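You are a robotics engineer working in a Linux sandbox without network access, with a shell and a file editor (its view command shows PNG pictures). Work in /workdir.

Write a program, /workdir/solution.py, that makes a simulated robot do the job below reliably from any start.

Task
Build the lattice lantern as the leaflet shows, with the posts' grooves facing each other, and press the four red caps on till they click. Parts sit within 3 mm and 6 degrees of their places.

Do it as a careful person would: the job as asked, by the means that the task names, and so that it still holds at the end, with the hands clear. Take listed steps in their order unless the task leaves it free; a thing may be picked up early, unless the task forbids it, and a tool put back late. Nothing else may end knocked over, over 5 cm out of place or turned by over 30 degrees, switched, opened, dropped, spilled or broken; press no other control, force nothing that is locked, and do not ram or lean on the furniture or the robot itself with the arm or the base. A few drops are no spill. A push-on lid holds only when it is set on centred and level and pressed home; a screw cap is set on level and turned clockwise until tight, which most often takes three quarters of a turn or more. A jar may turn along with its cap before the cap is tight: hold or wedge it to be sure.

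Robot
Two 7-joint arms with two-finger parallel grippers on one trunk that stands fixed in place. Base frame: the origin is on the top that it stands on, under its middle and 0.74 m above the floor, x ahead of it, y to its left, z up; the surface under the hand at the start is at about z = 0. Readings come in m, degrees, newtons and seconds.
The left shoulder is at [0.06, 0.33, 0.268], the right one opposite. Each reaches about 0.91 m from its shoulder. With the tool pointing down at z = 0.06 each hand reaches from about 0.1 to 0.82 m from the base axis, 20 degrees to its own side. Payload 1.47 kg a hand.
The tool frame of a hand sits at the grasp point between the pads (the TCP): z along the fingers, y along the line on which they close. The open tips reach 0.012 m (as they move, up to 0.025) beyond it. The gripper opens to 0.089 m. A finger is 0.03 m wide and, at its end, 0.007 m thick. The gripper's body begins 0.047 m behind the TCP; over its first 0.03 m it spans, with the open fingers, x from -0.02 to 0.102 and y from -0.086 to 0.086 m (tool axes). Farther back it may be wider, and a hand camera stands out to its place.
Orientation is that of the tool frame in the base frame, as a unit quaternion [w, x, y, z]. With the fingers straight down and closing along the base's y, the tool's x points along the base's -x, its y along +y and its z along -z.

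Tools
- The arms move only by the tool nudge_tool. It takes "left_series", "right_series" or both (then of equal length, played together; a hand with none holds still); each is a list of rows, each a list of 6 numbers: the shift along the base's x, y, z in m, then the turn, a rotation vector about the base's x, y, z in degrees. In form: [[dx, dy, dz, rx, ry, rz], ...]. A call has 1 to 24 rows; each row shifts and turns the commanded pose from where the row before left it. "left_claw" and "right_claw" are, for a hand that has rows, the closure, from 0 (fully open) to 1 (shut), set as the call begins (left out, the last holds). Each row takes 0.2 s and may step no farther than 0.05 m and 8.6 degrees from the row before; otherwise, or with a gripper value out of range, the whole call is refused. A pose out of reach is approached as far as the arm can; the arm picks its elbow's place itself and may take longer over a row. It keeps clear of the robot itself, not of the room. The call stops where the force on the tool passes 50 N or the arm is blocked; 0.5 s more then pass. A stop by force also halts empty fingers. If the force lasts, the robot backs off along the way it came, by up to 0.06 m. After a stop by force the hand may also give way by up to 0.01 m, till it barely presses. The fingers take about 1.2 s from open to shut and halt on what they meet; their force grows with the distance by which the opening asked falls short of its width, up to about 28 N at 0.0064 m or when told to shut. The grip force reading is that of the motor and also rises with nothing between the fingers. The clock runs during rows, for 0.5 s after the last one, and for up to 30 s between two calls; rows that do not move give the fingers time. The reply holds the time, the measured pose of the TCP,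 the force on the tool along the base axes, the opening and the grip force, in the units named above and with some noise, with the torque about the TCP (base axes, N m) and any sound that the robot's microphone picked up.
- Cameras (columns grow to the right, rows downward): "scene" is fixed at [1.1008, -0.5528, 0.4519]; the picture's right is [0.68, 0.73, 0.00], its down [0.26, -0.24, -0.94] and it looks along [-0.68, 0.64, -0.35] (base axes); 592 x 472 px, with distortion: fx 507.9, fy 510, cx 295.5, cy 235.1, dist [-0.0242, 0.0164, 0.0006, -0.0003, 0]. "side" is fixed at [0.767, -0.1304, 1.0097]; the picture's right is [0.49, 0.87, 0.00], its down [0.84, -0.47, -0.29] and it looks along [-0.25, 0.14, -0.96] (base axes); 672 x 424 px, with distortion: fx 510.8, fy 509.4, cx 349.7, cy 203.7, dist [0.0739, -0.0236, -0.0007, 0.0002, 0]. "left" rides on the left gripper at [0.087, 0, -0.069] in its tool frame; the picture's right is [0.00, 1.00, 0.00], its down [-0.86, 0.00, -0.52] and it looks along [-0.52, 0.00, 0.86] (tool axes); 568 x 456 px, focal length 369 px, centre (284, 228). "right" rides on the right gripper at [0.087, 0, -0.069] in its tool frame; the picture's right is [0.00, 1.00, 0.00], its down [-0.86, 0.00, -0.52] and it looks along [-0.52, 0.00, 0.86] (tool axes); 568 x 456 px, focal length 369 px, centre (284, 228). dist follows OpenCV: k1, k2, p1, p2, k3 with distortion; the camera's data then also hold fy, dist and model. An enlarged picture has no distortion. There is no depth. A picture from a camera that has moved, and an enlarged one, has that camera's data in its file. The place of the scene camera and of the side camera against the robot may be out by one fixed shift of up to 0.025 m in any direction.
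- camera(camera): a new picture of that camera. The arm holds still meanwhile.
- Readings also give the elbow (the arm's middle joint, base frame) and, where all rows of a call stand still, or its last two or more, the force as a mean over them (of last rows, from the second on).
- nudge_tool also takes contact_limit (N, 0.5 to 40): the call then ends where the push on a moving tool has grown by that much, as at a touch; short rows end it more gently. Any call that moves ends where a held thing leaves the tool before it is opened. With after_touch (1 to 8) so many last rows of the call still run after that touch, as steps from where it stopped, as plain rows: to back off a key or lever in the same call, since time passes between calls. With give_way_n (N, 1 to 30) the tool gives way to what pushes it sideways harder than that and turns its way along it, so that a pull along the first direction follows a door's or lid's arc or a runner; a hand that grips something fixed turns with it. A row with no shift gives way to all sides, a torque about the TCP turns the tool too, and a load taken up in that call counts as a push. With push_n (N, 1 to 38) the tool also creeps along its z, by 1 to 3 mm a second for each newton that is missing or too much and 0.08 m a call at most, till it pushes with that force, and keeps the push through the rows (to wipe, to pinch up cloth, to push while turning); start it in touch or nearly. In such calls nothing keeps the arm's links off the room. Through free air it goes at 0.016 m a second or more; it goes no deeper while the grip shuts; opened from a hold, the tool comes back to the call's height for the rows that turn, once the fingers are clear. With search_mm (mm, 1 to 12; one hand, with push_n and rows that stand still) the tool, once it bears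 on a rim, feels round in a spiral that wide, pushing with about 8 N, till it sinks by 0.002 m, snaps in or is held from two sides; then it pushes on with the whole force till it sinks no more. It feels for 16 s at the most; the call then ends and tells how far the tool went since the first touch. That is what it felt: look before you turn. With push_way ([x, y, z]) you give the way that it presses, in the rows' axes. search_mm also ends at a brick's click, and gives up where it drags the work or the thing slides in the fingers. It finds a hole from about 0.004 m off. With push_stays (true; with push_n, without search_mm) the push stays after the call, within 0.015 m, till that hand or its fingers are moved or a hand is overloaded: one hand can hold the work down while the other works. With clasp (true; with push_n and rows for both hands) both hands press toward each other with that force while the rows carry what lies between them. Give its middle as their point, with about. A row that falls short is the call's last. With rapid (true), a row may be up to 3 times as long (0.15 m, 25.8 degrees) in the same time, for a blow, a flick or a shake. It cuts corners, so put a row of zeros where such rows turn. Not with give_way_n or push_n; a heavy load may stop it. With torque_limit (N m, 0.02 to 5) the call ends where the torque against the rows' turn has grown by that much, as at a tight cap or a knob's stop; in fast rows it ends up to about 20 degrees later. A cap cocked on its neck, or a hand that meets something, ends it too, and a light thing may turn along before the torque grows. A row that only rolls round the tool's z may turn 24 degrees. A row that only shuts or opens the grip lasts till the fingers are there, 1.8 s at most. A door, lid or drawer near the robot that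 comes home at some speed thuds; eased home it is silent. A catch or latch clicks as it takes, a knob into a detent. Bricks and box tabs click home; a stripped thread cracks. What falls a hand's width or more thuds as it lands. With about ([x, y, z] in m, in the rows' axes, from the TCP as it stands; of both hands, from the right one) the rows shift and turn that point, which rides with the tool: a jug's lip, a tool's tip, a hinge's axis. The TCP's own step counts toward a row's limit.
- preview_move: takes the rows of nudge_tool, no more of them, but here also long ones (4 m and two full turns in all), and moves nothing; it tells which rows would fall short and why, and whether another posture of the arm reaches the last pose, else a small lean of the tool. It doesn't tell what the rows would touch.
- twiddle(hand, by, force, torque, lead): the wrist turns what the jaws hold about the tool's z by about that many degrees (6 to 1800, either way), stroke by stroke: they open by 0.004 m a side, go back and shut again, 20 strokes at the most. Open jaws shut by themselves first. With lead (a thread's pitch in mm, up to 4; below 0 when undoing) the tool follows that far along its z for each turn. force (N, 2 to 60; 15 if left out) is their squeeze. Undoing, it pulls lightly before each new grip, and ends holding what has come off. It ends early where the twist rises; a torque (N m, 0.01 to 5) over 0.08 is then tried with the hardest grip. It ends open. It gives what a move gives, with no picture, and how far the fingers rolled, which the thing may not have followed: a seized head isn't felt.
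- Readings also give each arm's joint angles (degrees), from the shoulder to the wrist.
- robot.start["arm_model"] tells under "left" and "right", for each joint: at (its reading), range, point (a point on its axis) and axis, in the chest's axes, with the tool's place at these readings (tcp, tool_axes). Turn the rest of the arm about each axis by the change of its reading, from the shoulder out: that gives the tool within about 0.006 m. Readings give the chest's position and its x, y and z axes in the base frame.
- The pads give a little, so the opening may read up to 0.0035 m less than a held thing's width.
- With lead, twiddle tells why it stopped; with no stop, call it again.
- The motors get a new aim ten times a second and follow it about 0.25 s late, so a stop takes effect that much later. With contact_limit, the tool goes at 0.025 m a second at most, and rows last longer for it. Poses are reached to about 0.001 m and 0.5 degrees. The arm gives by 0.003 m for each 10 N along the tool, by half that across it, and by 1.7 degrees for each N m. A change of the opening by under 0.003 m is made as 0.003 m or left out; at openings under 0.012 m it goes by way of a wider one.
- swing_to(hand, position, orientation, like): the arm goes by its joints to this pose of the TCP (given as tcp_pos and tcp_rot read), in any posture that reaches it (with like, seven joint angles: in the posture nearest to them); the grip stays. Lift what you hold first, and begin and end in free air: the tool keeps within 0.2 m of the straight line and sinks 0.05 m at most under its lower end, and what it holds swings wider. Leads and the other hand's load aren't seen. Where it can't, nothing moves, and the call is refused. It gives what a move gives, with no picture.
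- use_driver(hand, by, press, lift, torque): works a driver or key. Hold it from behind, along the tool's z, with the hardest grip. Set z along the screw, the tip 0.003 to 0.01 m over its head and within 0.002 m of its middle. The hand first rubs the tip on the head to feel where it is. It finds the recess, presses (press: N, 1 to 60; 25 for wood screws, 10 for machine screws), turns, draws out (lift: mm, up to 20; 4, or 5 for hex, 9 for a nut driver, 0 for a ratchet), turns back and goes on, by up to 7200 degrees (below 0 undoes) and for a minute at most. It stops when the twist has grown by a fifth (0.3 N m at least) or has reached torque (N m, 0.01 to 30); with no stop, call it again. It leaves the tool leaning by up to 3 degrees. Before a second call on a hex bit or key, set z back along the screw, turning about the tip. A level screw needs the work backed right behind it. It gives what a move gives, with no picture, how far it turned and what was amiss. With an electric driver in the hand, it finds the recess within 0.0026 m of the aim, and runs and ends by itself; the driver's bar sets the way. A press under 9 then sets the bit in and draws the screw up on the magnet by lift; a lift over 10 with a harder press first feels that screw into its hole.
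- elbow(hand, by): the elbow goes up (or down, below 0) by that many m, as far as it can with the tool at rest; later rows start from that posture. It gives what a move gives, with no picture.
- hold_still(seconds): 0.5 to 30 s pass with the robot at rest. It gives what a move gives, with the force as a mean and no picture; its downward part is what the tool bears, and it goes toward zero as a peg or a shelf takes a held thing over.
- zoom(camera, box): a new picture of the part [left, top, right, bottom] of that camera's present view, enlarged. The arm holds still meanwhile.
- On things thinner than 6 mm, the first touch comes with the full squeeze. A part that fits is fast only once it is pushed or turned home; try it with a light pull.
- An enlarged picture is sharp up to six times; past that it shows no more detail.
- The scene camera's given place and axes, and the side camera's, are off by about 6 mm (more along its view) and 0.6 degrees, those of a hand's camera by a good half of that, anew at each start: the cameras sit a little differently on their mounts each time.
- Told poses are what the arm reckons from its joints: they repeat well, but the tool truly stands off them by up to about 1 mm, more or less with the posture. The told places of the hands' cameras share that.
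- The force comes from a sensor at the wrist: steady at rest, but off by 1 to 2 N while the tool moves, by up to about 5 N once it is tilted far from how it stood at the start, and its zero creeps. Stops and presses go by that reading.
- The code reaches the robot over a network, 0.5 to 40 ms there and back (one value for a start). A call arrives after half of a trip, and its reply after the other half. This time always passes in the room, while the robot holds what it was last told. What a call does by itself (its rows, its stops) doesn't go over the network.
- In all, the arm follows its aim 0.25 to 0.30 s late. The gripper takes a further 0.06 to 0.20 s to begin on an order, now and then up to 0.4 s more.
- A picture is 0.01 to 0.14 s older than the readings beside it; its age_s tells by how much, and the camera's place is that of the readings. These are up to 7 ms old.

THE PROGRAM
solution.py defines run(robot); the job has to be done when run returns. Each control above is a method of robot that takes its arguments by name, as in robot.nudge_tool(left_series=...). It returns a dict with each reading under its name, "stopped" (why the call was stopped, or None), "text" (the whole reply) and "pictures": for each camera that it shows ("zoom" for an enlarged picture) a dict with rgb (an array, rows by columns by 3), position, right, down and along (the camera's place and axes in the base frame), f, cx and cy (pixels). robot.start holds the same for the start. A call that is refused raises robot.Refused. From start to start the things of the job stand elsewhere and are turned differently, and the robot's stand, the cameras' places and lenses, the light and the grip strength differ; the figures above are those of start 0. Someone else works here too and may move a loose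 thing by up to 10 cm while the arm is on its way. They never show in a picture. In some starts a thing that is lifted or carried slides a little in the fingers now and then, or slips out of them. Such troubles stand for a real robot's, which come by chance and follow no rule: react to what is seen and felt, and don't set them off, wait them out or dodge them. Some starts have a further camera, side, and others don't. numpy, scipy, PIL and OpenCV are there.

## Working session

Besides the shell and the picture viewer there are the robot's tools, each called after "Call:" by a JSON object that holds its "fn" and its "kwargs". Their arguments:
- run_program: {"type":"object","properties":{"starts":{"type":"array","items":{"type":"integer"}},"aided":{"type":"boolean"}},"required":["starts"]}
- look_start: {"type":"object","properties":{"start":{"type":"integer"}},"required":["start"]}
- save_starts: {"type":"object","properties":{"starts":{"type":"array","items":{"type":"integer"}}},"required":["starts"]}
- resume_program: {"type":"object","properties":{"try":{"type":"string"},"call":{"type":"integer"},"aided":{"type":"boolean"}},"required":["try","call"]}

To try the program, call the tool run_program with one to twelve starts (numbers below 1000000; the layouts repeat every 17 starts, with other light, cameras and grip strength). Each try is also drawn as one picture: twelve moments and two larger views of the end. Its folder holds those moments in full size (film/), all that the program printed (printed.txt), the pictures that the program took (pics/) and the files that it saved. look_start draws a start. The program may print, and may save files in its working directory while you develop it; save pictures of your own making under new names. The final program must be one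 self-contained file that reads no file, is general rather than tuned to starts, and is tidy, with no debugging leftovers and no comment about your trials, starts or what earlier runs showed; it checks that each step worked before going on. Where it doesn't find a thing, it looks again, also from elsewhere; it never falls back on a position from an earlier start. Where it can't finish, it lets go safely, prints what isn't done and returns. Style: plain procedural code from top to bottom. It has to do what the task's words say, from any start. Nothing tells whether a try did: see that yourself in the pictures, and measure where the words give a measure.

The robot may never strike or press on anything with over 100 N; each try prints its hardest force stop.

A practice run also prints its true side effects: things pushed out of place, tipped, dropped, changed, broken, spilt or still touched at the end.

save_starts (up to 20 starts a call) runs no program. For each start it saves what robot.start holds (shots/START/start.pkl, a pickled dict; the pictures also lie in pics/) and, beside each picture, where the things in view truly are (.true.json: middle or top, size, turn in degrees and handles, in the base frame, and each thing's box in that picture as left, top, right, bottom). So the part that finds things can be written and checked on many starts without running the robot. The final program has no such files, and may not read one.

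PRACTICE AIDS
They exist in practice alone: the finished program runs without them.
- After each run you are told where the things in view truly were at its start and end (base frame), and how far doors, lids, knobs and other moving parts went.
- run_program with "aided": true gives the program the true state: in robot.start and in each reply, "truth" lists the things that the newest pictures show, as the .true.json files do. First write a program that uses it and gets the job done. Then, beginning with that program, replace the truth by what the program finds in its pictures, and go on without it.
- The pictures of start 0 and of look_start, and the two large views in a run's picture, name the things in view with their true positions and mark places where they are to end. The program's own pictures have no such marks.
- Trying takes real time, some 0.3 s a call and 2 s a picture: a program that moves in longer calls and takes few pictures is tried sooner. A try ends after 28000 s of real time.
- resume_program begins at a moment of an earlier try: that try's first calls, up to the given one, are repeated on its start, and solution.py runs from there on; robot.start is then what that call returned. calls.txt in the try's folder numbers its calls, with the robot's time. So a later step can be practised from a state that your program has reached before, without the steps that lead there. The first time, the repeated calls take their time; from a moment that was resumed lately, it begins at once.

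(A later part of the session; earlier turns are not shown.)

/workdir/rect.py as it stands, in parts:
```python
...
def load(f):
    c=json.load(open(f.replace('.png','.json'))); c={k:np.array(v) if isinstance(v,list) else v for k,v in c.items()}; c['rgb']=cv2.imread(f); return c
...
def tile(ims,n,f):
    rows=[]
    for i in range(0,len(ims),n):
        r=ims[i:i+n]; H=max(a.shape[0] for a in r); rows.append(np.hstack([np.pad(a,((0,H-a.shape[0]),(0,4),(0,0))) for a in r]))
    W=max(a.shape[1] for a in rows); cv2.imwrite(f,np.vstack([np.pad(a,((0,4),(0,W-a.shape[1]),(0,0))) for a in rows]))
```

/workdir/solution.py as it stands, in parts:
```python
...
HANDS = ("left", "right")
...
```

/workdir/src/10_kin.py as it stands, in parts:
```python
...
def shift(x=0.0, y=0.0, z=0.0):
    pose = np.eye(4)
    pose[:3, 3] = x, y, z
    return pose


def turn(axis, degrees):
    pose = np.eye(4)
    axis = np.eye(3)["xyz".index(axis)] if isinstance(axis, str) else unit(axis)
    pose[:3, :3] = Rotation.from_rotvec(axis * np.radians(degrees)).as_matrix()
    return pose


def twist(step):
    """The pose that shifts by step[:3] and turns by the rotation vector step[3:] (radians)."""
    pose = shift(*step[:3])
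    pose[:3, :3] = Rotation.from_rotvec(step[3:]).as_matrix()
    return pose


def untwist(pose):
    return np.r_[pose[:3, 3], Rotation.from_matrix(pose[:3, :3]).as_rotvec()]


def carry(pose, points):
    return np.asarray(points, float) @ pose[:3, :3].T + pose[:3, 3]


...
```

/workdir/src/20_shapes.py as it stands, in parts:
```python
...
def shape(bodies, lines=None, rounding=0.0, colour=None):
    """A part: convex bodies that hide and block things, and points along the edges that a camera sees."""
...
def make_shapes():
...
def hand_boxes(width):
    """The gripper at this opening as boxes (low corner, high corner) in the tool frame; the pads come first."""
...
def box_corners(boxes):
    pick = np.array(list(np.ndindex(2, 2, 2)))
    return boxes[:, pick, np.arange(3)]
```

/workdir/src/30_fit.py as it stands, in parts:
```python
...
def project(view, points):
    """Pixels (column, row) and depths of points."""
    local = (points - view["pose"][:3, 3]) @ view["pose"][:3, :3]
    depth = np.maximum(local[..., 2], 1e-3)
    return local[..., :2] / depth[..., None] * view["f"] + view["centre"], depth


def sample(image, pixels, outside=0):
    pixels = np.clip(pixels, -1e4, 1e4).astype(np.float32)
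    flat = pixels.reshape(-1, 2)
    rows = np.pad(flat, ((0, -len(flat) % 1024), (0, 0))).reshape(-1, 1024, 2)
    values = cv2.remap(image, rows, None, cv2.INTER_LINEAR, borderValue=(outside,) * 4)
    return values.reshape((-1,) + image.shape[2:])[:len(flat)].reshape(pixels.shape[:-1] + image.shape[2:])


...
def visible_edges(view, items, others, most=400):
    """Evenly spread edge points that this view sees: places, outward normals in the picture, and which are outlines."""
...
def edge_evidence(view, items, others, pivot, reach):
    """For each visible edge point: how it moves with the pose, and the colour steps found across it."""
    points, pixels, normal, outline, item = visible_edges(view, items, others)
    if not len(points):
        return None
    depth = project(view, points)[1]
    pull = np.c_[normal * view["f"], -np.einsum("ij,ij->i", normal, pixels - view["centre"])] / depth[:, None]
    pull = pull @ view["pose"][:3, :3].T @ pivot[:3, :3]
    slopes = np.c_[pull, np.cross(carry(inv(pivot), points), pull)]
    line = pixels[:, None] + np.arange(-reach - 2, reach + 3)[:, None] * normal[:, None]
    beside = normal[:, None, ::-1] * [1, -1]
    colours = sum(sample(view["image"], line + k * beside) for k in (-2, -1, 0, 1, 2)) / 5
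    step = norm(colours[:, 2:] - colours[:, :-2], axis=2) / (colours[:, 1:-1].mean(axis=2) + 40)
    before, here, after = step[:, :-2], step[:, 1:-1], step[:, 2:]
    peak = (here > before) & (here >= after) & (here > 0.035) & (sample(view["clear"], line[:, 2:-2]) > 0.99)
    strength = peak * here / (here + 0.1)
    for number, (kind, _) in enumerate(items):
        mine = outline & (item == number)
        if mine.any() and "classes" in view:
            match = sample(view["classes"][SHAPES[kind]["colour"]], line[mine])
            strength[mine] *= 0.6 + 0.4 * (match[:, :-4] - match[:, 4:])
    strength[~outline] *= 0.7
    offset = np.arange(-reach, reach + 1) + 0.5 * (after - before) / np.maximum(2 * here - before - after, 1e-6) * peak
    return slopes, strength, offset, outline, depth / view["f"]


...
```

```bash
cd /workdir && cat > off.py <<'EOF'
# offline helpers: exec the sources, load logs
import glob,pickle,time,sys
for f in sorted(glob.glob('/workdir/src/*.py')): exec(compile(open(f).read(),f,'exec'))
np.set_printoptions(precision=2,suppress=True,linewidth=200)
SHAPES.update(make_shapes())
def tool_of(r,h):
    q=r[h+'_tcp_rot']; T=shift(*r[h+'_tcp_pos']); T[:3,:3]=Rotation.from_quat([*q[1:],q[0]]).as_matrix(); return T
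def log_views(run):
    out=[]
    for n,k,r in pickle.load(open(run+'/log.pkl','rb')):
        if n in('zoom','camera') and k['camera'] in HANDS:
            h=k['camera']; c=r['pictures']['zoom' if n=='zoom' else h]
            P=shift(*c['position']); P[:3,:3]=Rotation.from_matrix(np.array([c['right'],c['down'],c['along']]).T).as_matrix()
            im=c['rgb'].astype(np.float32); clear=np.ones(im.shape[:2],np.float32)
            out.append(dict(hand=h,pose=P,told=P.copy(),f=c['f'],centre=np.array([c['cx'],c['cy']])-0.5,image=im,clear=clear,tool=tool_of(r,h),width=r[h+'_width'],truth=r.get('truth'),r=r,zoom=n=='zoom'))
    return out
def draw(view,items,others=[],s=2,crop=None,col=(0,255,255)):
    im=cv2.resize(view['image'][...,::-1].astype(np.uint8),None,fx=s,fy=s,interpolation=cv2.INTER_CUBIC)
    allp=[]
    for it in items:
        p,px,nr,ol,_=visible_edges(view,[it],[o for o in others+items if o is not it])
        for q,o in zip(px,ol):
            u=((q+.5)*s-.5); cv2.circle(im,(int(round(u[0]*16)),int(round(u[1]*16))),8,col if o else (255,128,0),-1,cv2.LINE_AA,4)
        allp.append(px)
    if crop and len(np.concatenate(allp)):
        px=np.concatenate(allp); a=np.maximum((px.min(0)-crop)*s,0).astype(int); b=((px.max(0)+crop)*s).astype(int); im=im[a[1]:b[1],a[0]:b[0]]
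    return im
from rect import tile
KIND={'oak lantern base':'base','red candle cup':'cup','battery candle':'candle','grooved walnut post':'post','lattice panel':'panel','maple rail':'rail','oak top frame':'frame'}
def truth_items(truth):
    out=[]
    for t in truth:
        k=KIND.get(t['name'])
        if k is None: continue
        out.append((k,shift(*t['centre'])@turn('z',t['yaw']+(0 if k!='post' else 0))@shift(*-SHAPES[k]['middle'])))
    return out
EOF
cat > /tmp/t1.py <<'EOF'
exec(open('/workdir/off.py').read())
V=log_views('runs/007_start17')
print(len(V),[ (v['hand'],v['zoom'],round(v['f'])) for v in V])
for k,s in SHAPES.items(): print(k,len(s['point']),len(s['skin']),[len(h) for h in s['hulls']],s['middle'])
items=truth_items(V[-1]['truth'] if len(V[-1]['truth'])>15 else V[0]['truth'])
print(len(items))
t=time.time()
tile([draw(v,items,s=1.5) for v in (V[0],V[1],V[2],V[5])],2,'v/a.png'); print(time.time()-t)
EOF
python /tmp/t1.py
```

```text
16 [('left', False, 369), ('left', False, 369), ('left', False, 369), ('left', False, 369), ('left', False, 369), ('left', False, 369), ('left', False, 369), ('left', False, 369), ('right', False, 369), ('right', False, 369), ('right', False, 369), ('right', False, 369), ('right', False, 369), ('right', False, 369), ('right', False, 369), ('right', False, 369)]
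base 976 2428 [6, 34] [0.   0.   0.02]
frame 1316 1896 [6, 6, 6, 6] [0.   0.   0.01]
post 2188 662 [6, 10, 34] [0.   0.   0.06]
panel 800 1346 [6] [0.   0.   0.05]
rail 688 796 [6, 6] [0.   0.   0.01]
cup 1440 664 [34, 18] [0.   0.   0.01]
candle 2240 493 [50, 34] [0.   0.   0.02]
cap 1344 168 [50, 82] [0.   0.   0.01]
roof 1892 1743 [10, 10, 18, 50] [0.   0.   0.02]
leaflet 688 963 [6] [-0.08  0.    0.13]
16
0.2179584503173828
```

View /workdir/v/a.png

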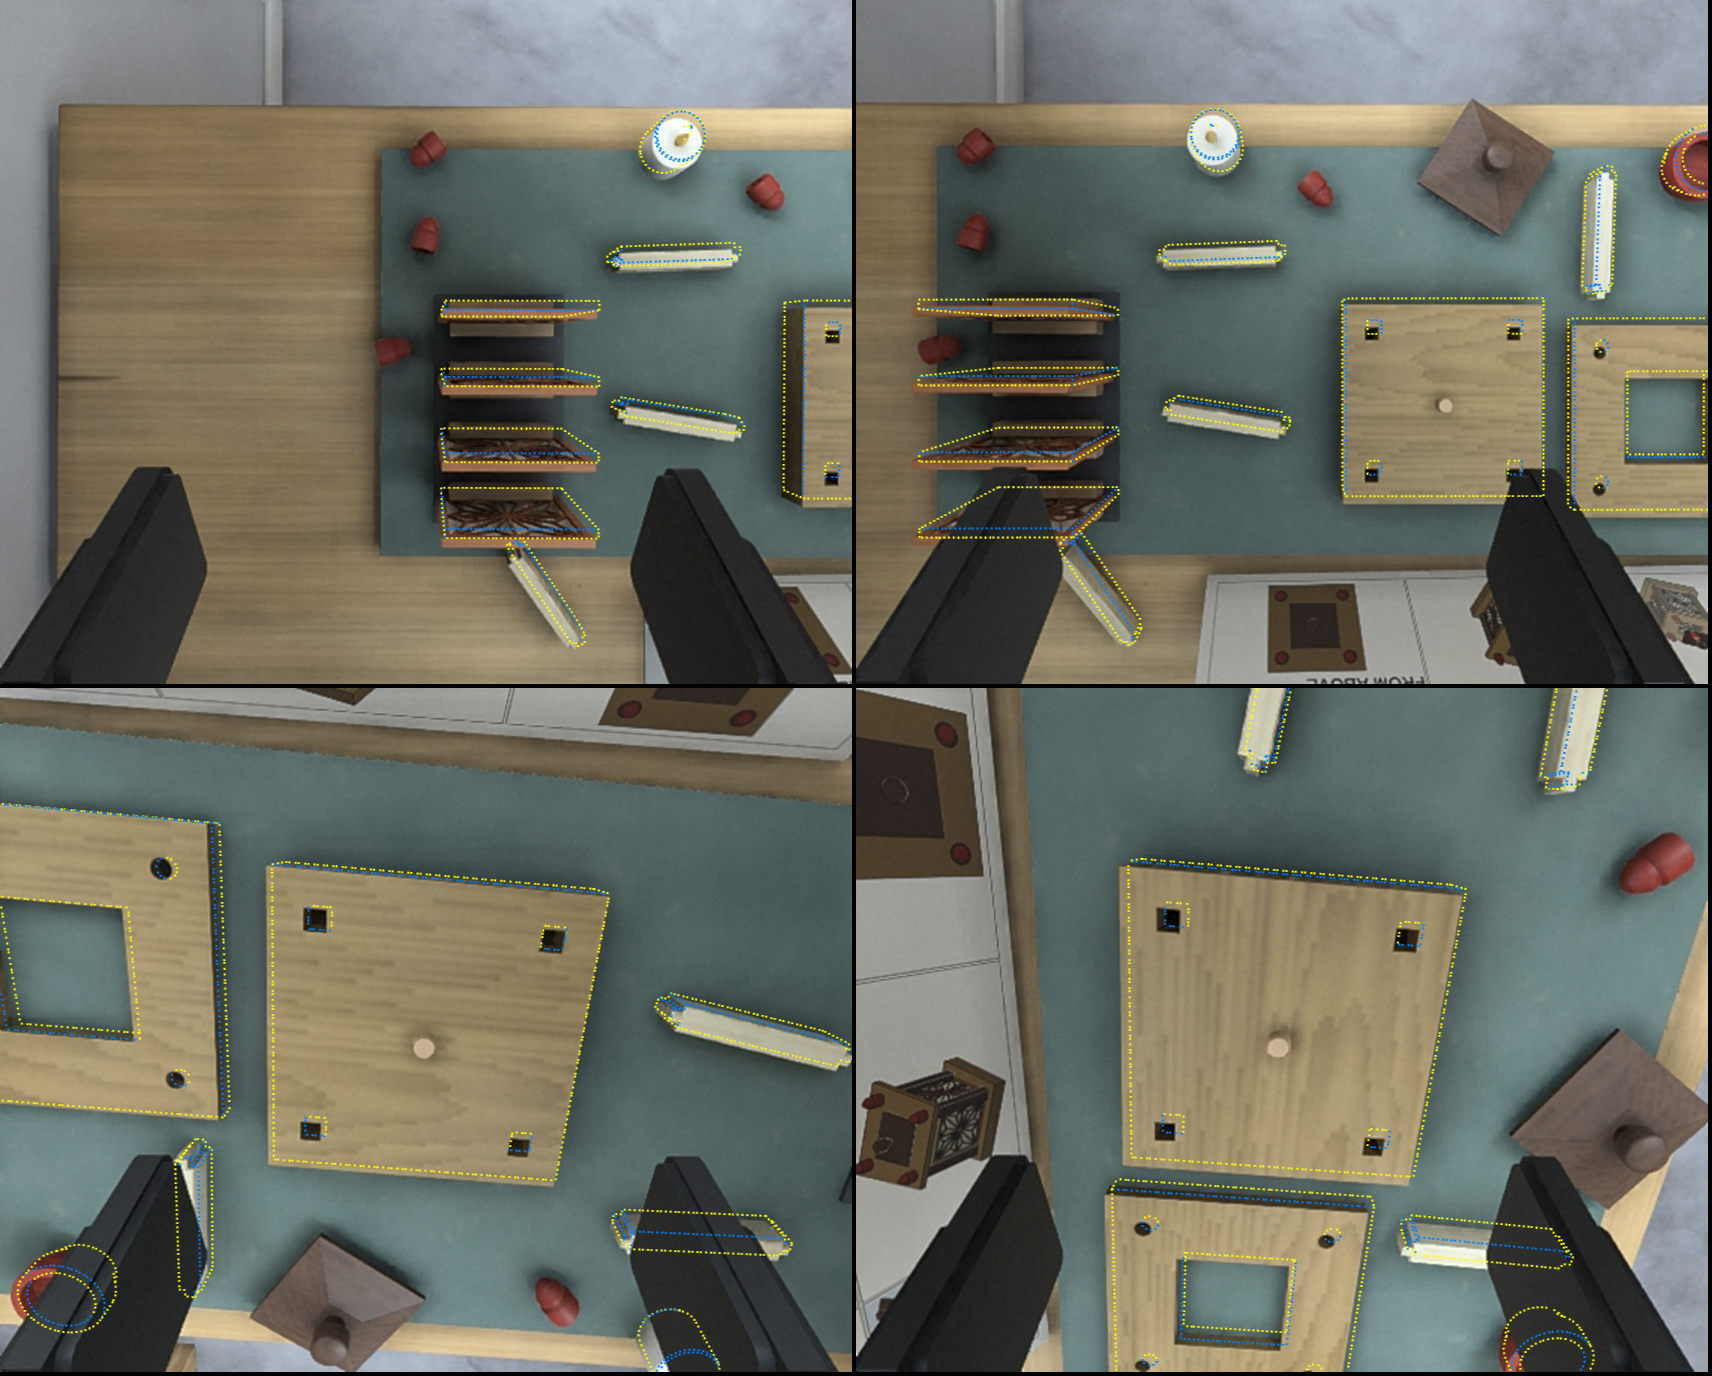

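```bash
cd /workdir && cat > /tmp/t2.py <<'EOF'
exec(open('/workdir/off.py').read())
np.set_printoptions(precision=4,suppress=True,linewidth=200)
V=log_views('runs/007_start17')
r=V[3]['r']; c=r['pictures']['left']; print({k:v for k,v in c.items() if k!='rgb'}); print(r['left_tcp_pos'],r['left_tcp_rot'],r['left_joint angles'])
for v in V:
    M=inv(v['tool'])@v['told']; print(v['hand'],M[:3,3]*1e3,np.degrees(Rotation.from_matrix(M[:3,:3]).as_rotvec()), v['r']['pictures'][v['hand']].get('age_s'))
print(r['text'])
EOF
python /tmp/t2.py; cat runs/007_start17/solution.py | tail -50
```

```text
{'position': array([ 0.4313, -0.0721,  0.2923]), 'right': array([-0.9968, -0.0806,  0.0003]), 'down': array([-0.0761,  0.9403,  0.3317]), 'along': array([-0.027 ,  0.3306, -0.9434]), 'f': 369.1, 'cx': 284.0, 'cy': 228.0, 'age_s': 0.118}
[0.427, -0.0011, 0.2075] [0.07, 0.731, -0.675, 0.075] [38.3, 0.3, 0.7, 122.5, 11.2, 49.5, -53.2]
left [ 84.8774   0.143  -69.1609] [-24.3782 -24.3706  87.5013] 0.118
left [ 84.8604  -0.0269 -68.9367] [-24.4619 -24.406   87.5172] 0.115
left [ 87.6813  -0.1535 -67.8093] [-24.3766 -24.3827  87.5007] 0.109
left [ 86.9238   1.4448 -68.5033] [-24.3689 -24.4361  87.5011] 0.118
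left [ 85.4995   0.061  -68.3464] [-24.4494 -24.5373  87.6   ] 0.114
left [ 86.1773  -1.1238 -68.6475] [-24.3047 -24.382   87.6381] 0.099
left [ 85.534    0.9611 -69.0579] [-24.4257 -24.4875  87.6009] 0.1
left [ 85.918    0.9438 -68.3224] [-24.3449 -24.3951  87.6076] 0.099
right [ 85.5073  -0.4798 -69.6297] [-24.3895 -24.3814  87.5936] 0.124
right [ 85.5269  -0.4176 -69.4734] [-24.2847 -24.4383  87.5152] 0.125
right [ 86.357    1.0633 -68.9256] [-24.3962 -24.4011  87.5783] 0.127
right [ 85.649    0.051  -69.2992] [-24.345  -24.4651  87.5979] 0.102
right [ 86.836   -0.8776 -68.9223] [-24.2455 -24.472   87.5193] 0.128
right [ 87.6568   0.3962 -68.5019] [-24.3773 -24.4273  87.6311] 0.103
right [ 85.907   -0.9699 -69.3941] [-24.4274 -24.436   87.5999] 0.119
right [ 85.9872  -0.9227 -68.7896] [-24.3703 -24.4114  87.4954] 0.124
taken
    r=getattr(NOW['robot'],name)(**k); NOW.update(r); LOG.append((name,k,{a:b for a,b in NOW.items() if a!='robot'})); return r
def tool(h):
    q=NOW[h+'_tcp_rot']; T=shift(*NOW[h+'_tcp_pos']); T[:3,:3]=Rotation.from_quat([*q[1:],q[0]]).as_matrix(); return T
def rep(tag,h,T):
    A=tool(h); print(tag,h,'t',NOW['time_s'],'err',(A[:3,3]-T[:3,3])*1e3,np.degrees(Rotation.from_matrix(A[:3,:3]@T[:3,:3].T).as_rotvec()),'F',NOW[h+'_contact_force'],'q',NOW[h+'_joint angles'],NOW['stopped'] or '')
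def move(h,T,step=0.04,claw=None,v=False,**k):
    A=tool(h); d=T[:3,3]-A[:3,3]; w=np.degrees(Rotation.from_matrix(T[:3,:3]@A[:3,:3].T).as_rotvec())
    n=int(max(1,np.ceil(norm(d)/step),np.ceil(norm(w)/8)))
    rows=[[float(v) for v in np.r_[d,w]/n]]*n+[[0]*6]
    if claw is not None: k[h+'_claw']=claw
    for i in range(0,len(rows),24):
        r=call('nudge_tool',**{h+'_series':rows[i:i+24]},**k)
        if r['stopped']: break
    if v or r['stopped']: rep('move',h,T)
    return r
def swing(h,T,v=False):
    q,room=solve_arm(h,T); x=Rotation.from_matrix(T[:3,:3]).as_quat()
    try: r=call('swing_to',hand=h,position=T[:3,3].tolist(),orientation=[x[3],*x[:3].tolist()],like=q[0].tolist())
    except NOW['robot'].Refused as e: print('REFUSED',e,q,room); return
    if v or r['stopped']: rep('swing',h,T); print('   want',q[0],room)
    call('nudge_tool',**{h+'_series':[[0]*6]})
    if v: rep('  then',h,T)
def claw(h,c):
    r=call('nudge_tool',**{h+'_series':[[0]*6],h+'_claw':c}); print('claw',c,r[h+'_width'],r[h+'_grip_force'],r[h+'_contact_force']); return r
MOUNT=shift(0.087,0,-0.069); MOUNT[:3,:3]=np.array([[0,1,0],[-0.8554,0,-0.518],[-0.518,0,0.8554]]).T
def zoom(h,P,size):
    c=carry(inv(tool(h)@MOUNT),P); u=c[:2]/c[2]*369.1+[284,228]; s=max(48,size/2*369/c[2])
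    u=np.clip(u,[s,s*.8],[568-s,456-s*.8])
    return call('zoom',camera=h,box=[int(u[0]-s),int(u[1]-s*.8),int(u[0]+s),int(u[1]+s*.8)])
def aim(P,dist,yaw,pitch):
    T=pointing(yaw,pitch); T[:3,3]=np.array(P)-(T@MOUNT@shift(0,0,dist))[:3,3]; return T
def at(x,y,z,yaw=0,pitch=0): return shift(x,y,z)@pointing(yaw,pitch)
def dump(): pickle.dump(LOG,open('log.pkl','wb'))
PARK={'left':at(0.25,0.44,0.40,120),'right':at(0.25,-0.44,0.40,-120)}
def run(robot):
    init(robot)
    tr={t['name']:t for t in robot.start['truth']} if isinstance(robot.start['truth'],list) else {t['name']:t for t in robot.start['truth']['things']}
    B=shift(*tr['oak lantern base']['centre'])@turn('z',tr['oak lantern base']['yaw']-90); yaw=tr['oak lantern base']['yaw']-90
    for h in HANDS:
        T=tool(h); T[2,3]=max(T[2,3],0.3); move(h,T); swing(h,PARK[h])
    for h,ss in (('left',(0.36,0.12)),('right',(-0.36,-0.12))):
        for s in ss:
            P=carry(B,[0.045,s+0.005,-0.017]); swing(h,aim(P,0.45,yaw+180,31)); call('camera',camera=h)
        P=B[:3,3] if h=='left' else np.array(tr['oak top frame']['centre'])
        az=np.degrees(np.arctan2(P[1]-ARMS[h]['point'][0][1],P[0]-0.06))
        for y,p,d in [(45,12,.28),(135,12,.28),(225,12,.28),(315,12,.28),(180,45,.28),(180,-5,.28)]:
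            swing(h,aim(P,d,az+y,p)); call('camera',camera=h)
        T=tool(h); T[2,3]=0.3; move(h,T); swing(h,PARK[h])
    call('camera',camera='scene')
    dump()
```

```bash
cd /workdir && cat > /tmp/t2.py <<'EOF'
exec(open('/workdir/off.py').read())
np.set_printoptions(precision=2,suppress=True,linewidth=200)
for s in (17,20,29):
  V=log_views('runs/007_start%d'%s)
  for h in HANDS:
    W=[v for v in V if v['hand']==h]
    A=np.concatenate([np.c_[v['tool'][:3,:3],np.eye(3)] for v in W]); b=np.concatenate([v['told'][:3,3]-v['tool'][:3,3] for v in W])
    x=np.linalg.lstsq(A,b,rcond=None)[0]; print(s,h,x*1e3,'res',(A@x-b).reshape(-1,3).std(0)*1e3)
L=pickle.load(open('runs/007_start17/log.pkl','rb'))
for n,k,r in L[6:14]: print(n,r['time_s'],r['left_tcp_pos'],r['left_tcp_rot'],r['left_joint angles'])
print(L[7][2]['text'])
EOF
python /tmp/t2.py; sed -n 8,16p runs/007_start17/calls.txt | cut -c1-300
```

```text
17 left [ 86.69  -0.04 -69.35  -1.24  -0.26  -1.06] res [0.18 0.16 0.2 ]
17 right [ 86.67   0.11 -69.38  -0.97   0.57  -0.47] res [0.1 0.1 0.1]
20 left [ 86.48  -0.09 -68.85  -0.3   -1.2   -0.36] res [0.09 0.15 0.1 ]
20 right [ 87.73  -0.06 -69.11  -0.68  -0.52  -0.84] res [0.15 0.17 0.18]
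29 left [ 86.5   -0.07 -69.03  -0.9    0.77  -0.77] res [0.12 0.13 0.16]
29 right [ 86.76   0.08 -69.36  -0.11   1.01  -0.52] res [0.08 0.13 0.14]
swing_to 10.6 [0.4331, 0.3847, 0.3582] [-0.002, 0.964, 0.001, 0.266] [-10.6, -43.6, -0.2, 143.8, 6.8, 49.6, -13.7]
nudge_tool 11.4 [0.433, 0.385, 0.3584] [-0.002, 0.964, 0.0, 0.266] [-10.6, -43.7, -0.3, 143.8, 6.8, 49.6, -13.9]
camera 11.4 [0.433, 0.385, 0.3584] [-0.002, 0.964, 0.0, 0.266] [-10.6, -43.7, -0.3, 143.8, 6.8, 49.6, -13.9]
swing_to 13.3 [0.4325, 0.1445, 0.3581] [0.0, 0.964, -0.001, 0.266] [32.2, -32.3, 1.4, 135.5, -20.1, 52.1, 42.3]
nudge_tool 14.1 [0.4326, 0.1451, 0.3579] [0.0, 0.964, -0.001, 0.266] [32.1, -32.4, 1.3, 135.6, -20.0, 52.1, 42.2]
camera 14.1 [0.4326, 0.1451, 0.3579] [0.0, 0.964, -0.001, 0.266] [32.1, -32.4, 1.3, 135.6, -20.0, 52.1, 42.2]
swing_to 18.5 [0.4037, 0.0181, 0.2077] [-0.104, -0.041, 0.994, -0.006] [37.1, 6.6, 1.2, 111.3, 8.7, 71.0, -140.4]
nudge_tool 19.3 [0.4036, 0.0181, 0.2079] [-0.104, -0.041, 0.994, -0.006] [37.1, 6.6, 1.2, 111.3, 8.6, 70.9, -140.3]
time_s: 11.4
left_tcp_pos: [0.433, 0.385, 0.3584]
left_tcp_rot: [-0.002, 0.964, 0.0, 0.266]
left_contact_force: [0.4, -0.2, 0.3]
left_mean force: [0.36, -0.27, 0.3]
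left_moment: [0.01, 0.08, 0.0]
left_width: 0.0888
left_grip_force: 0.0
left_joint angles: [-10.6, -43.7, -0.3, 143.8, 6.8, 49.6, -13.9]
left_elbow: [-0.1021, 0.3, 0.5161]
right_tcp_pos: [0.25, -0.4399, 0.4002]
right_tcp_rot: [-0.002, 0.866, 0.5, -0.002]
right_contact_force: [0.2, 0.0, 0.1]
right_mean force: [0.15, 0.0, 0.02]
right_moment: [-0.02, 0.03, 0.01]
right_width: 0.0888
right_grip_force: 0.1
right_joint angles: [-28.1, -46.7, -0.9, 125.9, -0.8, 101.1, -89.0]
right_elbow: [-0.097, -0.2469, 0.5071]
left joints allow a turn about the tool's z of: [210.0, -230.0]
chest position: [-0.0, 0.0001, 0.268]
chest axes: [[1.0, 0.0, 0.0], [0.0, 1.0, 0.0], [0.0, 0.0, 1.0]]
8 11.4 s nudge_tool
9 11.4 s camera
10 13.3 s swing_to
11 14.1 s nudge_tool
12 14.2 s camera
13 18.5 s swing_to
14 19.3 s nudge_tool
15 19.3 s camera
16 21.8 s swing_to
```

```bash
cd /workdir && cat >> off.py <<'EOF'
NOM=shift(0.087,0,-0.069)@turn('y',-31.14)@turn('z',90)
def finger_mask(view,mount,grow):
    clear=np.ones(view['image'].shape[:2],np.uint8)
    boxes=hand_boxes(view['width'])[:8]+np.array([[-grow],[grow]])
    for c in box_corners(boxes):
        px=project(dict(view,pose=mount),c)[0]
        cv2.fillConvexPoly(clear,cv2.convexHull(np.clip(px,-3e4,3e4).astype(np.int32)),0)
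    clear[[0,1,-1,-2]]=0; clear[:,[0,1,-1,-2]]=0
    return clear.astype(np.float32)
def remount(view,mount,grow=0.002):
    T=view['told'].copy()@inv(NOM); T[:3,3]=view['tool'][:3,3]; view['T']=T
    view['pose']=T@mount; view['clear']=finger_mask(view,mount,grow)
EOF
cat > /tmp/t3.py <<'EOF'
exec(open('/workdir/off.py').read())
def calibrate(obs,mount,B):
    def res(x):
        X=mount@twist(x[:6]); Bn=B@twist(np.r_[x[6:]])
        out=[x[:6]/np.r_[[0.006]*3,[0.012]*3]]
        for T,P,Bi,pivot,W in obs:
            out.append(W@untwist(inv(pivot)@P@inv(T@X)@Bn@inv(Bi)@pivot))
        return np.concatenate(out)
    s=least_squares(res,np.zeros(12),x_scale=1e-3)
    cov=inv(s.jac.T@s.jac)
    return mount@twist(s.x[:6]),B@twist(s.x[6:]),s.fun[6:].reshape(-1,6),np.sqrt(np.diag(cov))
for st in (17,20,21,24,25,27,29,30):
  V=log_views('runs/007_start%d'%st)
  tr=V[0]['truth']
  for h,kind in (('left','base'),('right','frame')):
    W=[v for v in V if v['hand']==h][2:]
    it=[i for i in truth_items(tr) if i[0]==kind][0]; B=it[1]; mount=NOM
    t=time.time()
    for rnd in range(2):
        obs=[]; sups=[]
        for v in W:
            remount(v,mount,(0.006,0.002)[rnd])
            pivot=shift(*carry(B,SHAPES[kind]['middle']))
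            m,sup,info=fit([v],[(kind,B)],[],([4,4,5,1,1,1],[1,1,1,.3,.3,.3])[rnd],pivot)
            cov=inv(info)*0.3**2+np.diag(np.r_[[0.00015]*3,[0.0005]*3]**2)
            obs.append((v['T'],v['pose'],m@B,pivot,np.linalg.cholesky(inv(cov)).T)); sups.append(sup)
        mount,B,r,sd=calibrate(obs,mount,B)
    d=untwist(inv(NOM)@mount); e=untwist(inv(it[1])@B)
    print(st,h,'mount',d[:3]*1e3,np.degrees(d[3:]),'sd',sd[:3]*1e3,'B-true',(B[:3,3]-it[1][:3,3])*1e3,np.degrees(e[3:]),'chi',r.std().round(2),'sup',np.array(sups),round(time.time()-t,1))
EOF
python /tmp/t3.py
```

```text
17 left mount [ 0.85 -2.6   3.72] [ 0.08  0.18 -0.25] sd [0.18 0.15 0.23] B-true [-0.1   0.2   1.61] [-0.02 -0.01  0.08] chi 0.66 sup [0.83 0.86 0.98 0.79 0.98 0.95] 0.3
17 right mount [ 1.7  -0.13 -0.79] [ 0.16  0.15 -0.06] sd [0.19 0.16 0.24] B-true [-0.32 -0.39 -1.01] [0.04 0.04 0.03] chi 0.5 sup [0.97 0.96 0.97 0.96 0.96 0.98] 0.4
20 left mount [ 2.19 -1.26 -3.55] [ 0.56 -0.17 -0.28] sd [0.19 0.15 0.23] B-true [ 0.18 -0.21  1.64] [0.01 0.08 0.18] chi 0.7 sup [0.73 0.72 0.86 0.73 0.98 0.92] 0.3
20 right mount [2.61 4.82 2.03] [0.25 0.01 0.07] sd [0.18 0.16 0.23] B-true [-0.13 -0.36 -0.04] [0.01 0.04 0.09] chi 0.49 sup [0.98 0.95 0.98 0.98 0.96 0.98] 0.3
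21 left mount [-2.67 -0.05  5.51] [ 0.08 -0.03 -0.07] sd [0.18 0.15 0.23] B-true [-0.97 -0.52  1.73] [0.04 0.12 0.02] chi 0.91 sup [0.74 0.72 0.77 0.72 0.98 0.92] 0.3
21 right mount [ 4.35  1.77 -4.8 ] [0.12 0.25 0.58] sd [0.19 0.16 0.23] B-true [-0.74  0.13 -0.69] [ 0.09  0.13 -0.09] chi 0.68 sup [0.98 0.94 0.98 0.95 0.95 0.98] 0.4
24 left mount [-0.99  2.7   4.56] [-0.11 -0.17  0.38] sd [0.18 0.15 0.23] B-true [-0.15 -0.21  2.35] [ 0.16  0.09 -0.11] chi 1.18 sup [0.98 0.85 0.85 0.71 0.98 0.93] 0.3
24 right mount [-0.64  0.61  0.77] [ 0.04  0.04 -0.13] sd [0.19 0.16 0.23] B-true [-0.71 -0.24  0.32] [0.17 0.03 0.05] chi 0.55 sup [0.98 0.98 0.98 0.98 0.92 0.96] 0.3
25 left mount [-2.15  2.11  2.04] [0.04 0.51 0.07] sd [0.18 0.15 0.23] B-true [-0.21  0.11  1.97] [-0.03 -0.    0.05] chi 0.8 sup [0.85 0.75 0.78 0.74 0.98 0.95] 0.3
25 right mount [-1.35 -2.56 -8.42] [ 0.11 -0.1   0.41] sd [0.2  0.16 0.24] B-true [ 0.07  0.34 -0.16] [-0.   -0.1   0.06] chi 0.42 sup [0.97 0.93 0.97 0.96 0.96 0.98] 0.3
27 left mount [-2.38  1.49  2.89] [-0.01 -0.15 -0.23] sd [0.18 0.15 0.23] B-true [-0.05  0.5   1.34] [-0.04 -0.07  0.21] chi 0.89 sup [0.78 0.77 0.81 0.75 0.98 0.96] 0.3
27 right mount [-1.28 -0.78 -0.97] [-0.01  0.13  0.1 ] sd [0.2  0.17 0.24] B-true [-0.32  0.18  0.2 ] [ 0.05 -0.05  0.05] chi 0.6 sup [0.92 0.92 0.92 0.92 0.89 0.98] 0.3
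29 left mount [-0.32  1.63 -2.04] [ 0.18 -0.02  0.07] sd [0.19 0.16 0.23] B-true [ 0.69 -0.61  1.61] [-0.19  0.06  0.05] chi 1.3 sup [0.98 0.98 0.98 0.98 0.98 0.98] 0.3
29 right mount [ 0.03 -0.15 -0.1 ] [-0.28  0.07  0.08] sd [0.19 0.16 0.24] B-true [0.03 0.11 0.03] [-0.04 -0.03 -0.04] chi 0.52 sup [0.92 0.94 0.94 0.92 0.96 0.82] 0.4
30 left mount [ 1.28 -0.22 -4.89] [ 0.29  0.27 -0.3 ] sd [0.19 0.16 0.23] B-true [-0.15 -0.71  2.35] [-0.11  0.01 -0.1 ] chi 0.9 sup [0.98 0.97 0.98 0.98 0.98 0.98] 0.3
30 right mount [-0.1   0.75  4.01] [ 0.5  -0.16 -0.13] sd [0.19 0.16 0.24] B-true [-0.7  -0.24  0.71] [-0.06  0.1  -0.07] chi 0.65 sup [0.96 0.96 0.95 0.96 0.86 0.86] 0.3
```

```bash
cd /workdir && cat >> off.py <<'EOF'
def calibrate(obs,mount,B):
    def res(x):
        X=mount@twist(x[:6]); Bn=B@twist(np.r_[x[6:]])
        out=[x[:6]/np.r_[[0.006]*3,[0.012]*3]]
        for T,P,Bi,pivot,W in obs:
            out.append(W@untwist(inv(pivot)@P@inv(T@X)@Bn@inv(Bi)@pivot))
        return np.concatenate(out)
    s=least_squares(res,np.zeros(12),x_scale=1e-3)
    cov=inv(s.jac.T@s.jac)
    return mount@twist(s.x[:6]),B@twist(s.x[6:]),s.fun[6:].reshape(-1,6),np.sqrt(np.diag(cov))
def calib_views(W,kind,B):
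    mount=NOM
    for rnd in range(2):
        obs=[]; sups=[]
        for v in W:
            remount(v,mount,(0.006,0.002)[rnd])
            pivot=shift(*carry(B,SHAPES[kind]['middle']))
            m,sup,info=fit([v],[(kind,B)],[],([4,4,5,1,1,1],[1,1,1,.3,.3,.3])[rnd],pivot)
            cov=inv(info)*0.3**2+np.diag(np.r_[[0.00015]*3,[0.0005]*3]**2)
            obs.append((v['T'],v['pose'],m@B,pivot,np.linalg.cholesky(inv(cov)).T)); sups.append(sup); v['own']=m@B
        mount,B,r,sd=calibrate(obs,mount,B)
    for v in W: remount(v,mount)
    return mount,B
EOF
cat > /tmp/t4.py <<'EOF'
exec(open('/workdir/off.py').read())
V=log_views('runs/007_start24'); tr=V[0]['truth']
W=[v for v in V if v['hand']=='left'][2:]
B=[i for i in truth_items(tr) if i[0]=='base'][0][1]
mount,B=calib_views(W,'base',B)
tile([draw(v,[('base',B)],s=3.2,crop=10) for v in (W[0],W[1],W[3],W[4])],2,'v/a.png')
EOF
python /tmp/t4.py
```

```text
(no output)
```

View /workdir/v/a.png

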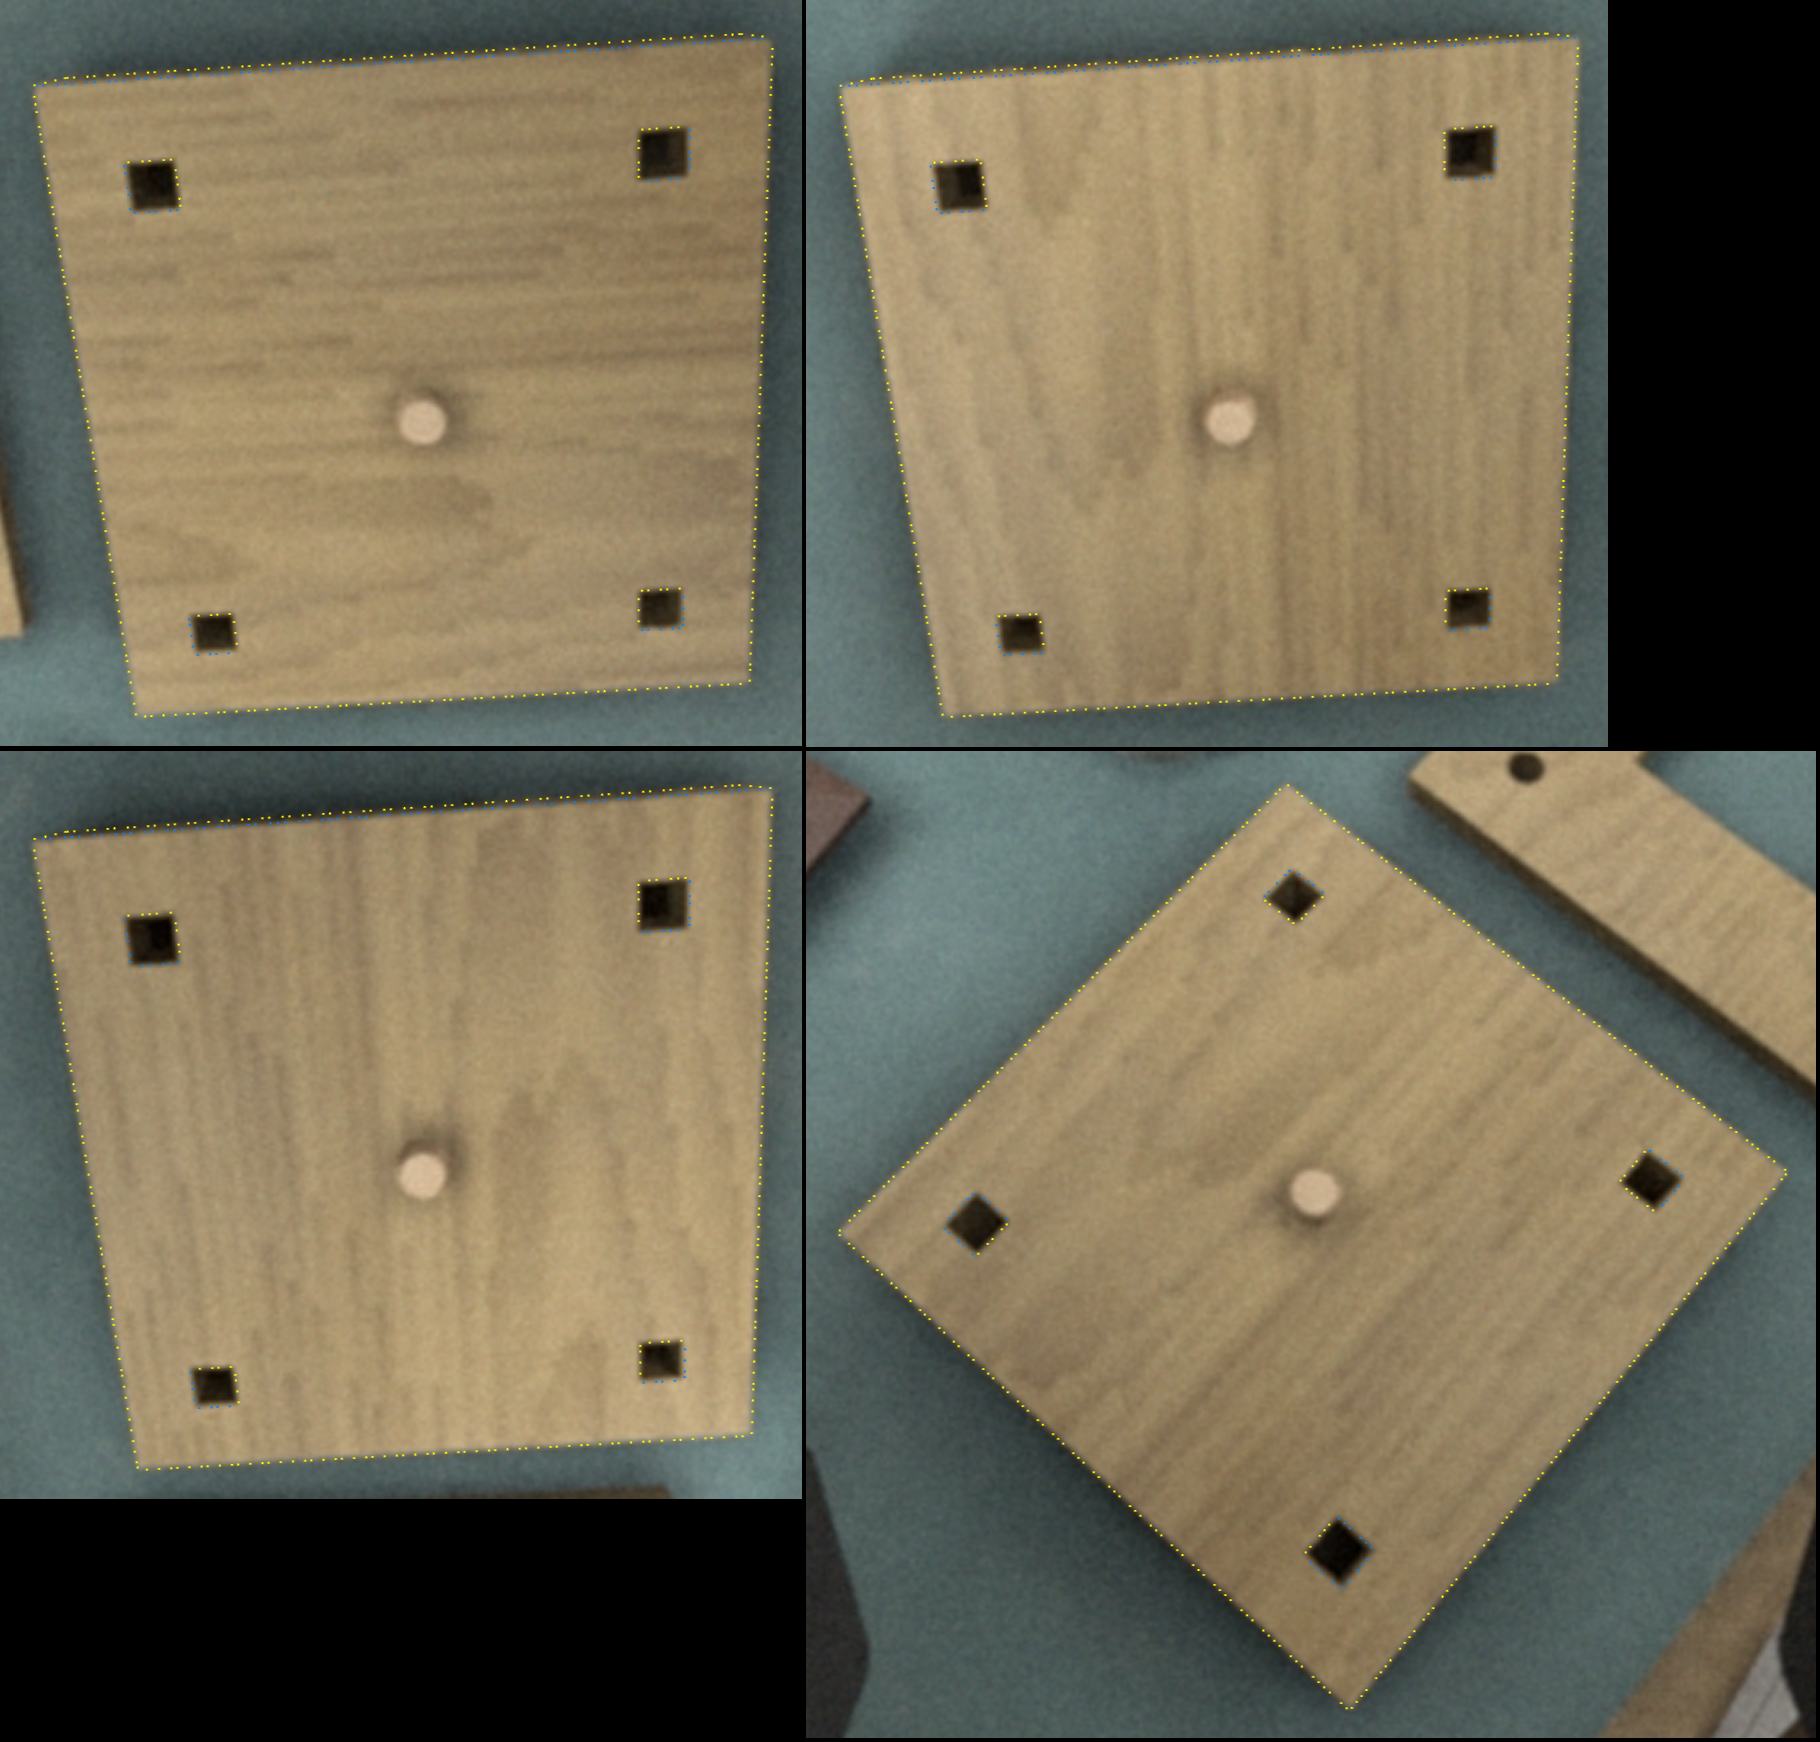

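```bash
cd /workdir && python - <<'EOF'
s=open('src/30_fit.py').read()
s=s.replace("""    step = norm(colours[:, 2:] - colours[:, :-2], axis=2) / (colours[:, 1:-1].mean(axis=2) + 40)
    before, here, after = step[:, :-2], step[:, 1:-1], step[:, 2:]
    peak = (here > before) & (here >= after) & (here > 0.035) & (sample(view["clear"], line[:, 2:-2]) > 0.99)
    strength = peak * here / (here + 0.1)
""","""    step = norm(colours[:, 2:] - colours[:, :-2], axis=2)
    before, here, after = step[:, :-2], step[:, 1:-1], step[:, 2:]
    contrast = here / (colours[:, 2:-2].mean(axis=2) + 40)
    peak = (here > before) & (here >= after) & (contrast > 0.035) & (sample(view["clear"], line[:, 2:-2]) > 0.99)
    strength = peak * contrast / (contrast + 0.1)
""")
open('src/30_fit.py','w').write(s)
EOF
python /tmp/t3.py | cut -c1-175
```

```text
17 left mount [ 0.8  -2.73  3.38] [ 0.06  0.19 -0.3 ] sd [0.18 0.15 0.23] B-true [-0.1   0.19  1.59] [-0.02 -0.02  0.13] chi 0.76 sup [0.79 0.83 0.96 0.78 0.98 0.97] 0.3
17 right mount [ 1.72  0.08 -1.07] [ 0.2   0.14 -0.01] sd [0.19 0.16 0.24] B-true [-0.32 -0.39 -1.04] [ 0.02  0.05 -0.01] chi 0.56 sup [0.97 0.96 0.96 0.96 0.96 0.98] 0.4
20 left mount [ 2.22 -1.6  -4.03] [ 0.5  -0.17 -0.32] sd [0.19 0.15 0.23] B-true [ 0.22 -0.23  1.57] [-0.    0.07  0.22] chi 0.73 sup [0.75 0.75 0.82 0.75 0.98 0.96] 0.3
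20 right mount [2.59 5.03 1.77] [0.29 0.01 0.13] sd [0.18 0.16 0.23] B-true [-0.14 -0.35 -0.06] [-0.01  0.06  0.04] chi 0.55 sup [0.98 0.95 0.97 0.98 0.96 0.98] 0.3
21 left mount [-2.75 -0.4   5.07] [ 0.01 -0.01 -0.13] sd [0.18 0.15 0.23] B-true [-0.95 -0.54  1.67] [0.04 0.11 0.09] chi 0.93 sup [0.76 0.74 0.77 0.76 0.98 0.96] 0.3
21 right mount [ 4.31  1.99 -5.08] [0.16 0.25 0.63] sd [0.19 0.16 0.23] B-true [-0.75  0.13 -0.71] [ 0.06  0.14 -0.13] chi 0.73 sup [0.98 0.95 0.97 0.95 0.95 0.98] 0.4
24 left mount [-0.78  2.86  4.22] [-0.09 -0.2   0.29] sd [0.18 0.15 0.23] B-true [-0.24 -0.24  2.31] [ 0.05  0.06 -0.02] chi 0.89 sup [0.76 0.77 0.79 0.75 0.98 0.96] 0.3
24 right mount [-0.43  0.88  0.47] [0.1  0.   0.02] sd [0.19 0.16 0.23] B-true [-0.7  -0.23  0.27] [ 0.14  0.06 -0.09] chi 0.63 sup [0.99 0.98 0.98 0.99 0.91 0.95] 0.3
25 left mount [-2.17  1.74  1.66] [-0.03  0.52  0.01] sd [0.18 0.15 0.23] B-true [-0.23  0.08  1.91] [-0.03 -0.04  0.13] chi 0.82 sup [0.78 0.75 0.77 0.75 0.98 0.96] 0.3
25 right mount [-1.28 -2.41 -8.64] [ 0.14 -0.12  0.44] sd [0.2  0.16 0.24] B-true [ 0.06  0.33 -0.17] [-0.01 -0.09  0.03] chi 0.5 sup [0.96 0.92 0.97 0.96 0.96 0.98] 0.3
27 left mount [-2.4   1.21  2.54] [-0.07 -0.15 -0.24] sd [0.18 0.15 0.23] B-true [-0.06  0.49  1.28] [-0.02 -0.09  0.21] chi 0.96 sup [0.76 0.76 0.79 0.76 0.98 0.97] 0.3
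27 right mount [-1.22 -0.26 -1.4 ] [0.09 0.11 0.12] sd [0.2  0.16 0.24] B-true [-0.34  0.17  0.14] [ 0.02 -0.05  0.04] chi 0.6 sup [0.92 0.92 0.92 0.92 0.89 0.98] 0.3
29 left mount [-0.48  1.41 -2.33] [0.13 0.01 0.05] sd [0.18 0.15 0.23] B-true [ 0.67 -0.61  1.6 ] [-0.18  0.06  0.09] chi 1.26 sup [0.98 0.98 0.98 0.98 0.98 0.98] 0.3
29 right mount [ 0.14  0.04 -0.36] [-0.24  0.05  0.13] sd [0.19 0.16 0.24] B-true [0.02 0.11 0.03] [-0.04 -0.03 -0.09] chi 0.6 sup [0.88 0.93 0.91 0.89 0.97 0.82] 0.3
30 left mount [ 1.24 -0.46 -5.35] [ 0.25  0.28 -0.27] sd [0.19 0.16 0.23] B-true [-0.13 -0.72  2.36] [-0.12 -0.02 -0.13] chi 0.83 sup [0.98 0.98 0.98 0.98 0.98 0.98] 0.3
30 right mount [-0.14  0.94  3.78] [ 0.54 -0.15 -0.13] sd [0.19 0.16 0.23] B-true [-0.7  -0.23  0.66] [-0.07  0.09 -0.06] chi 0.69 sup [0.96 0.96 0.95 0.96 0.83 0.85] 0.3
```

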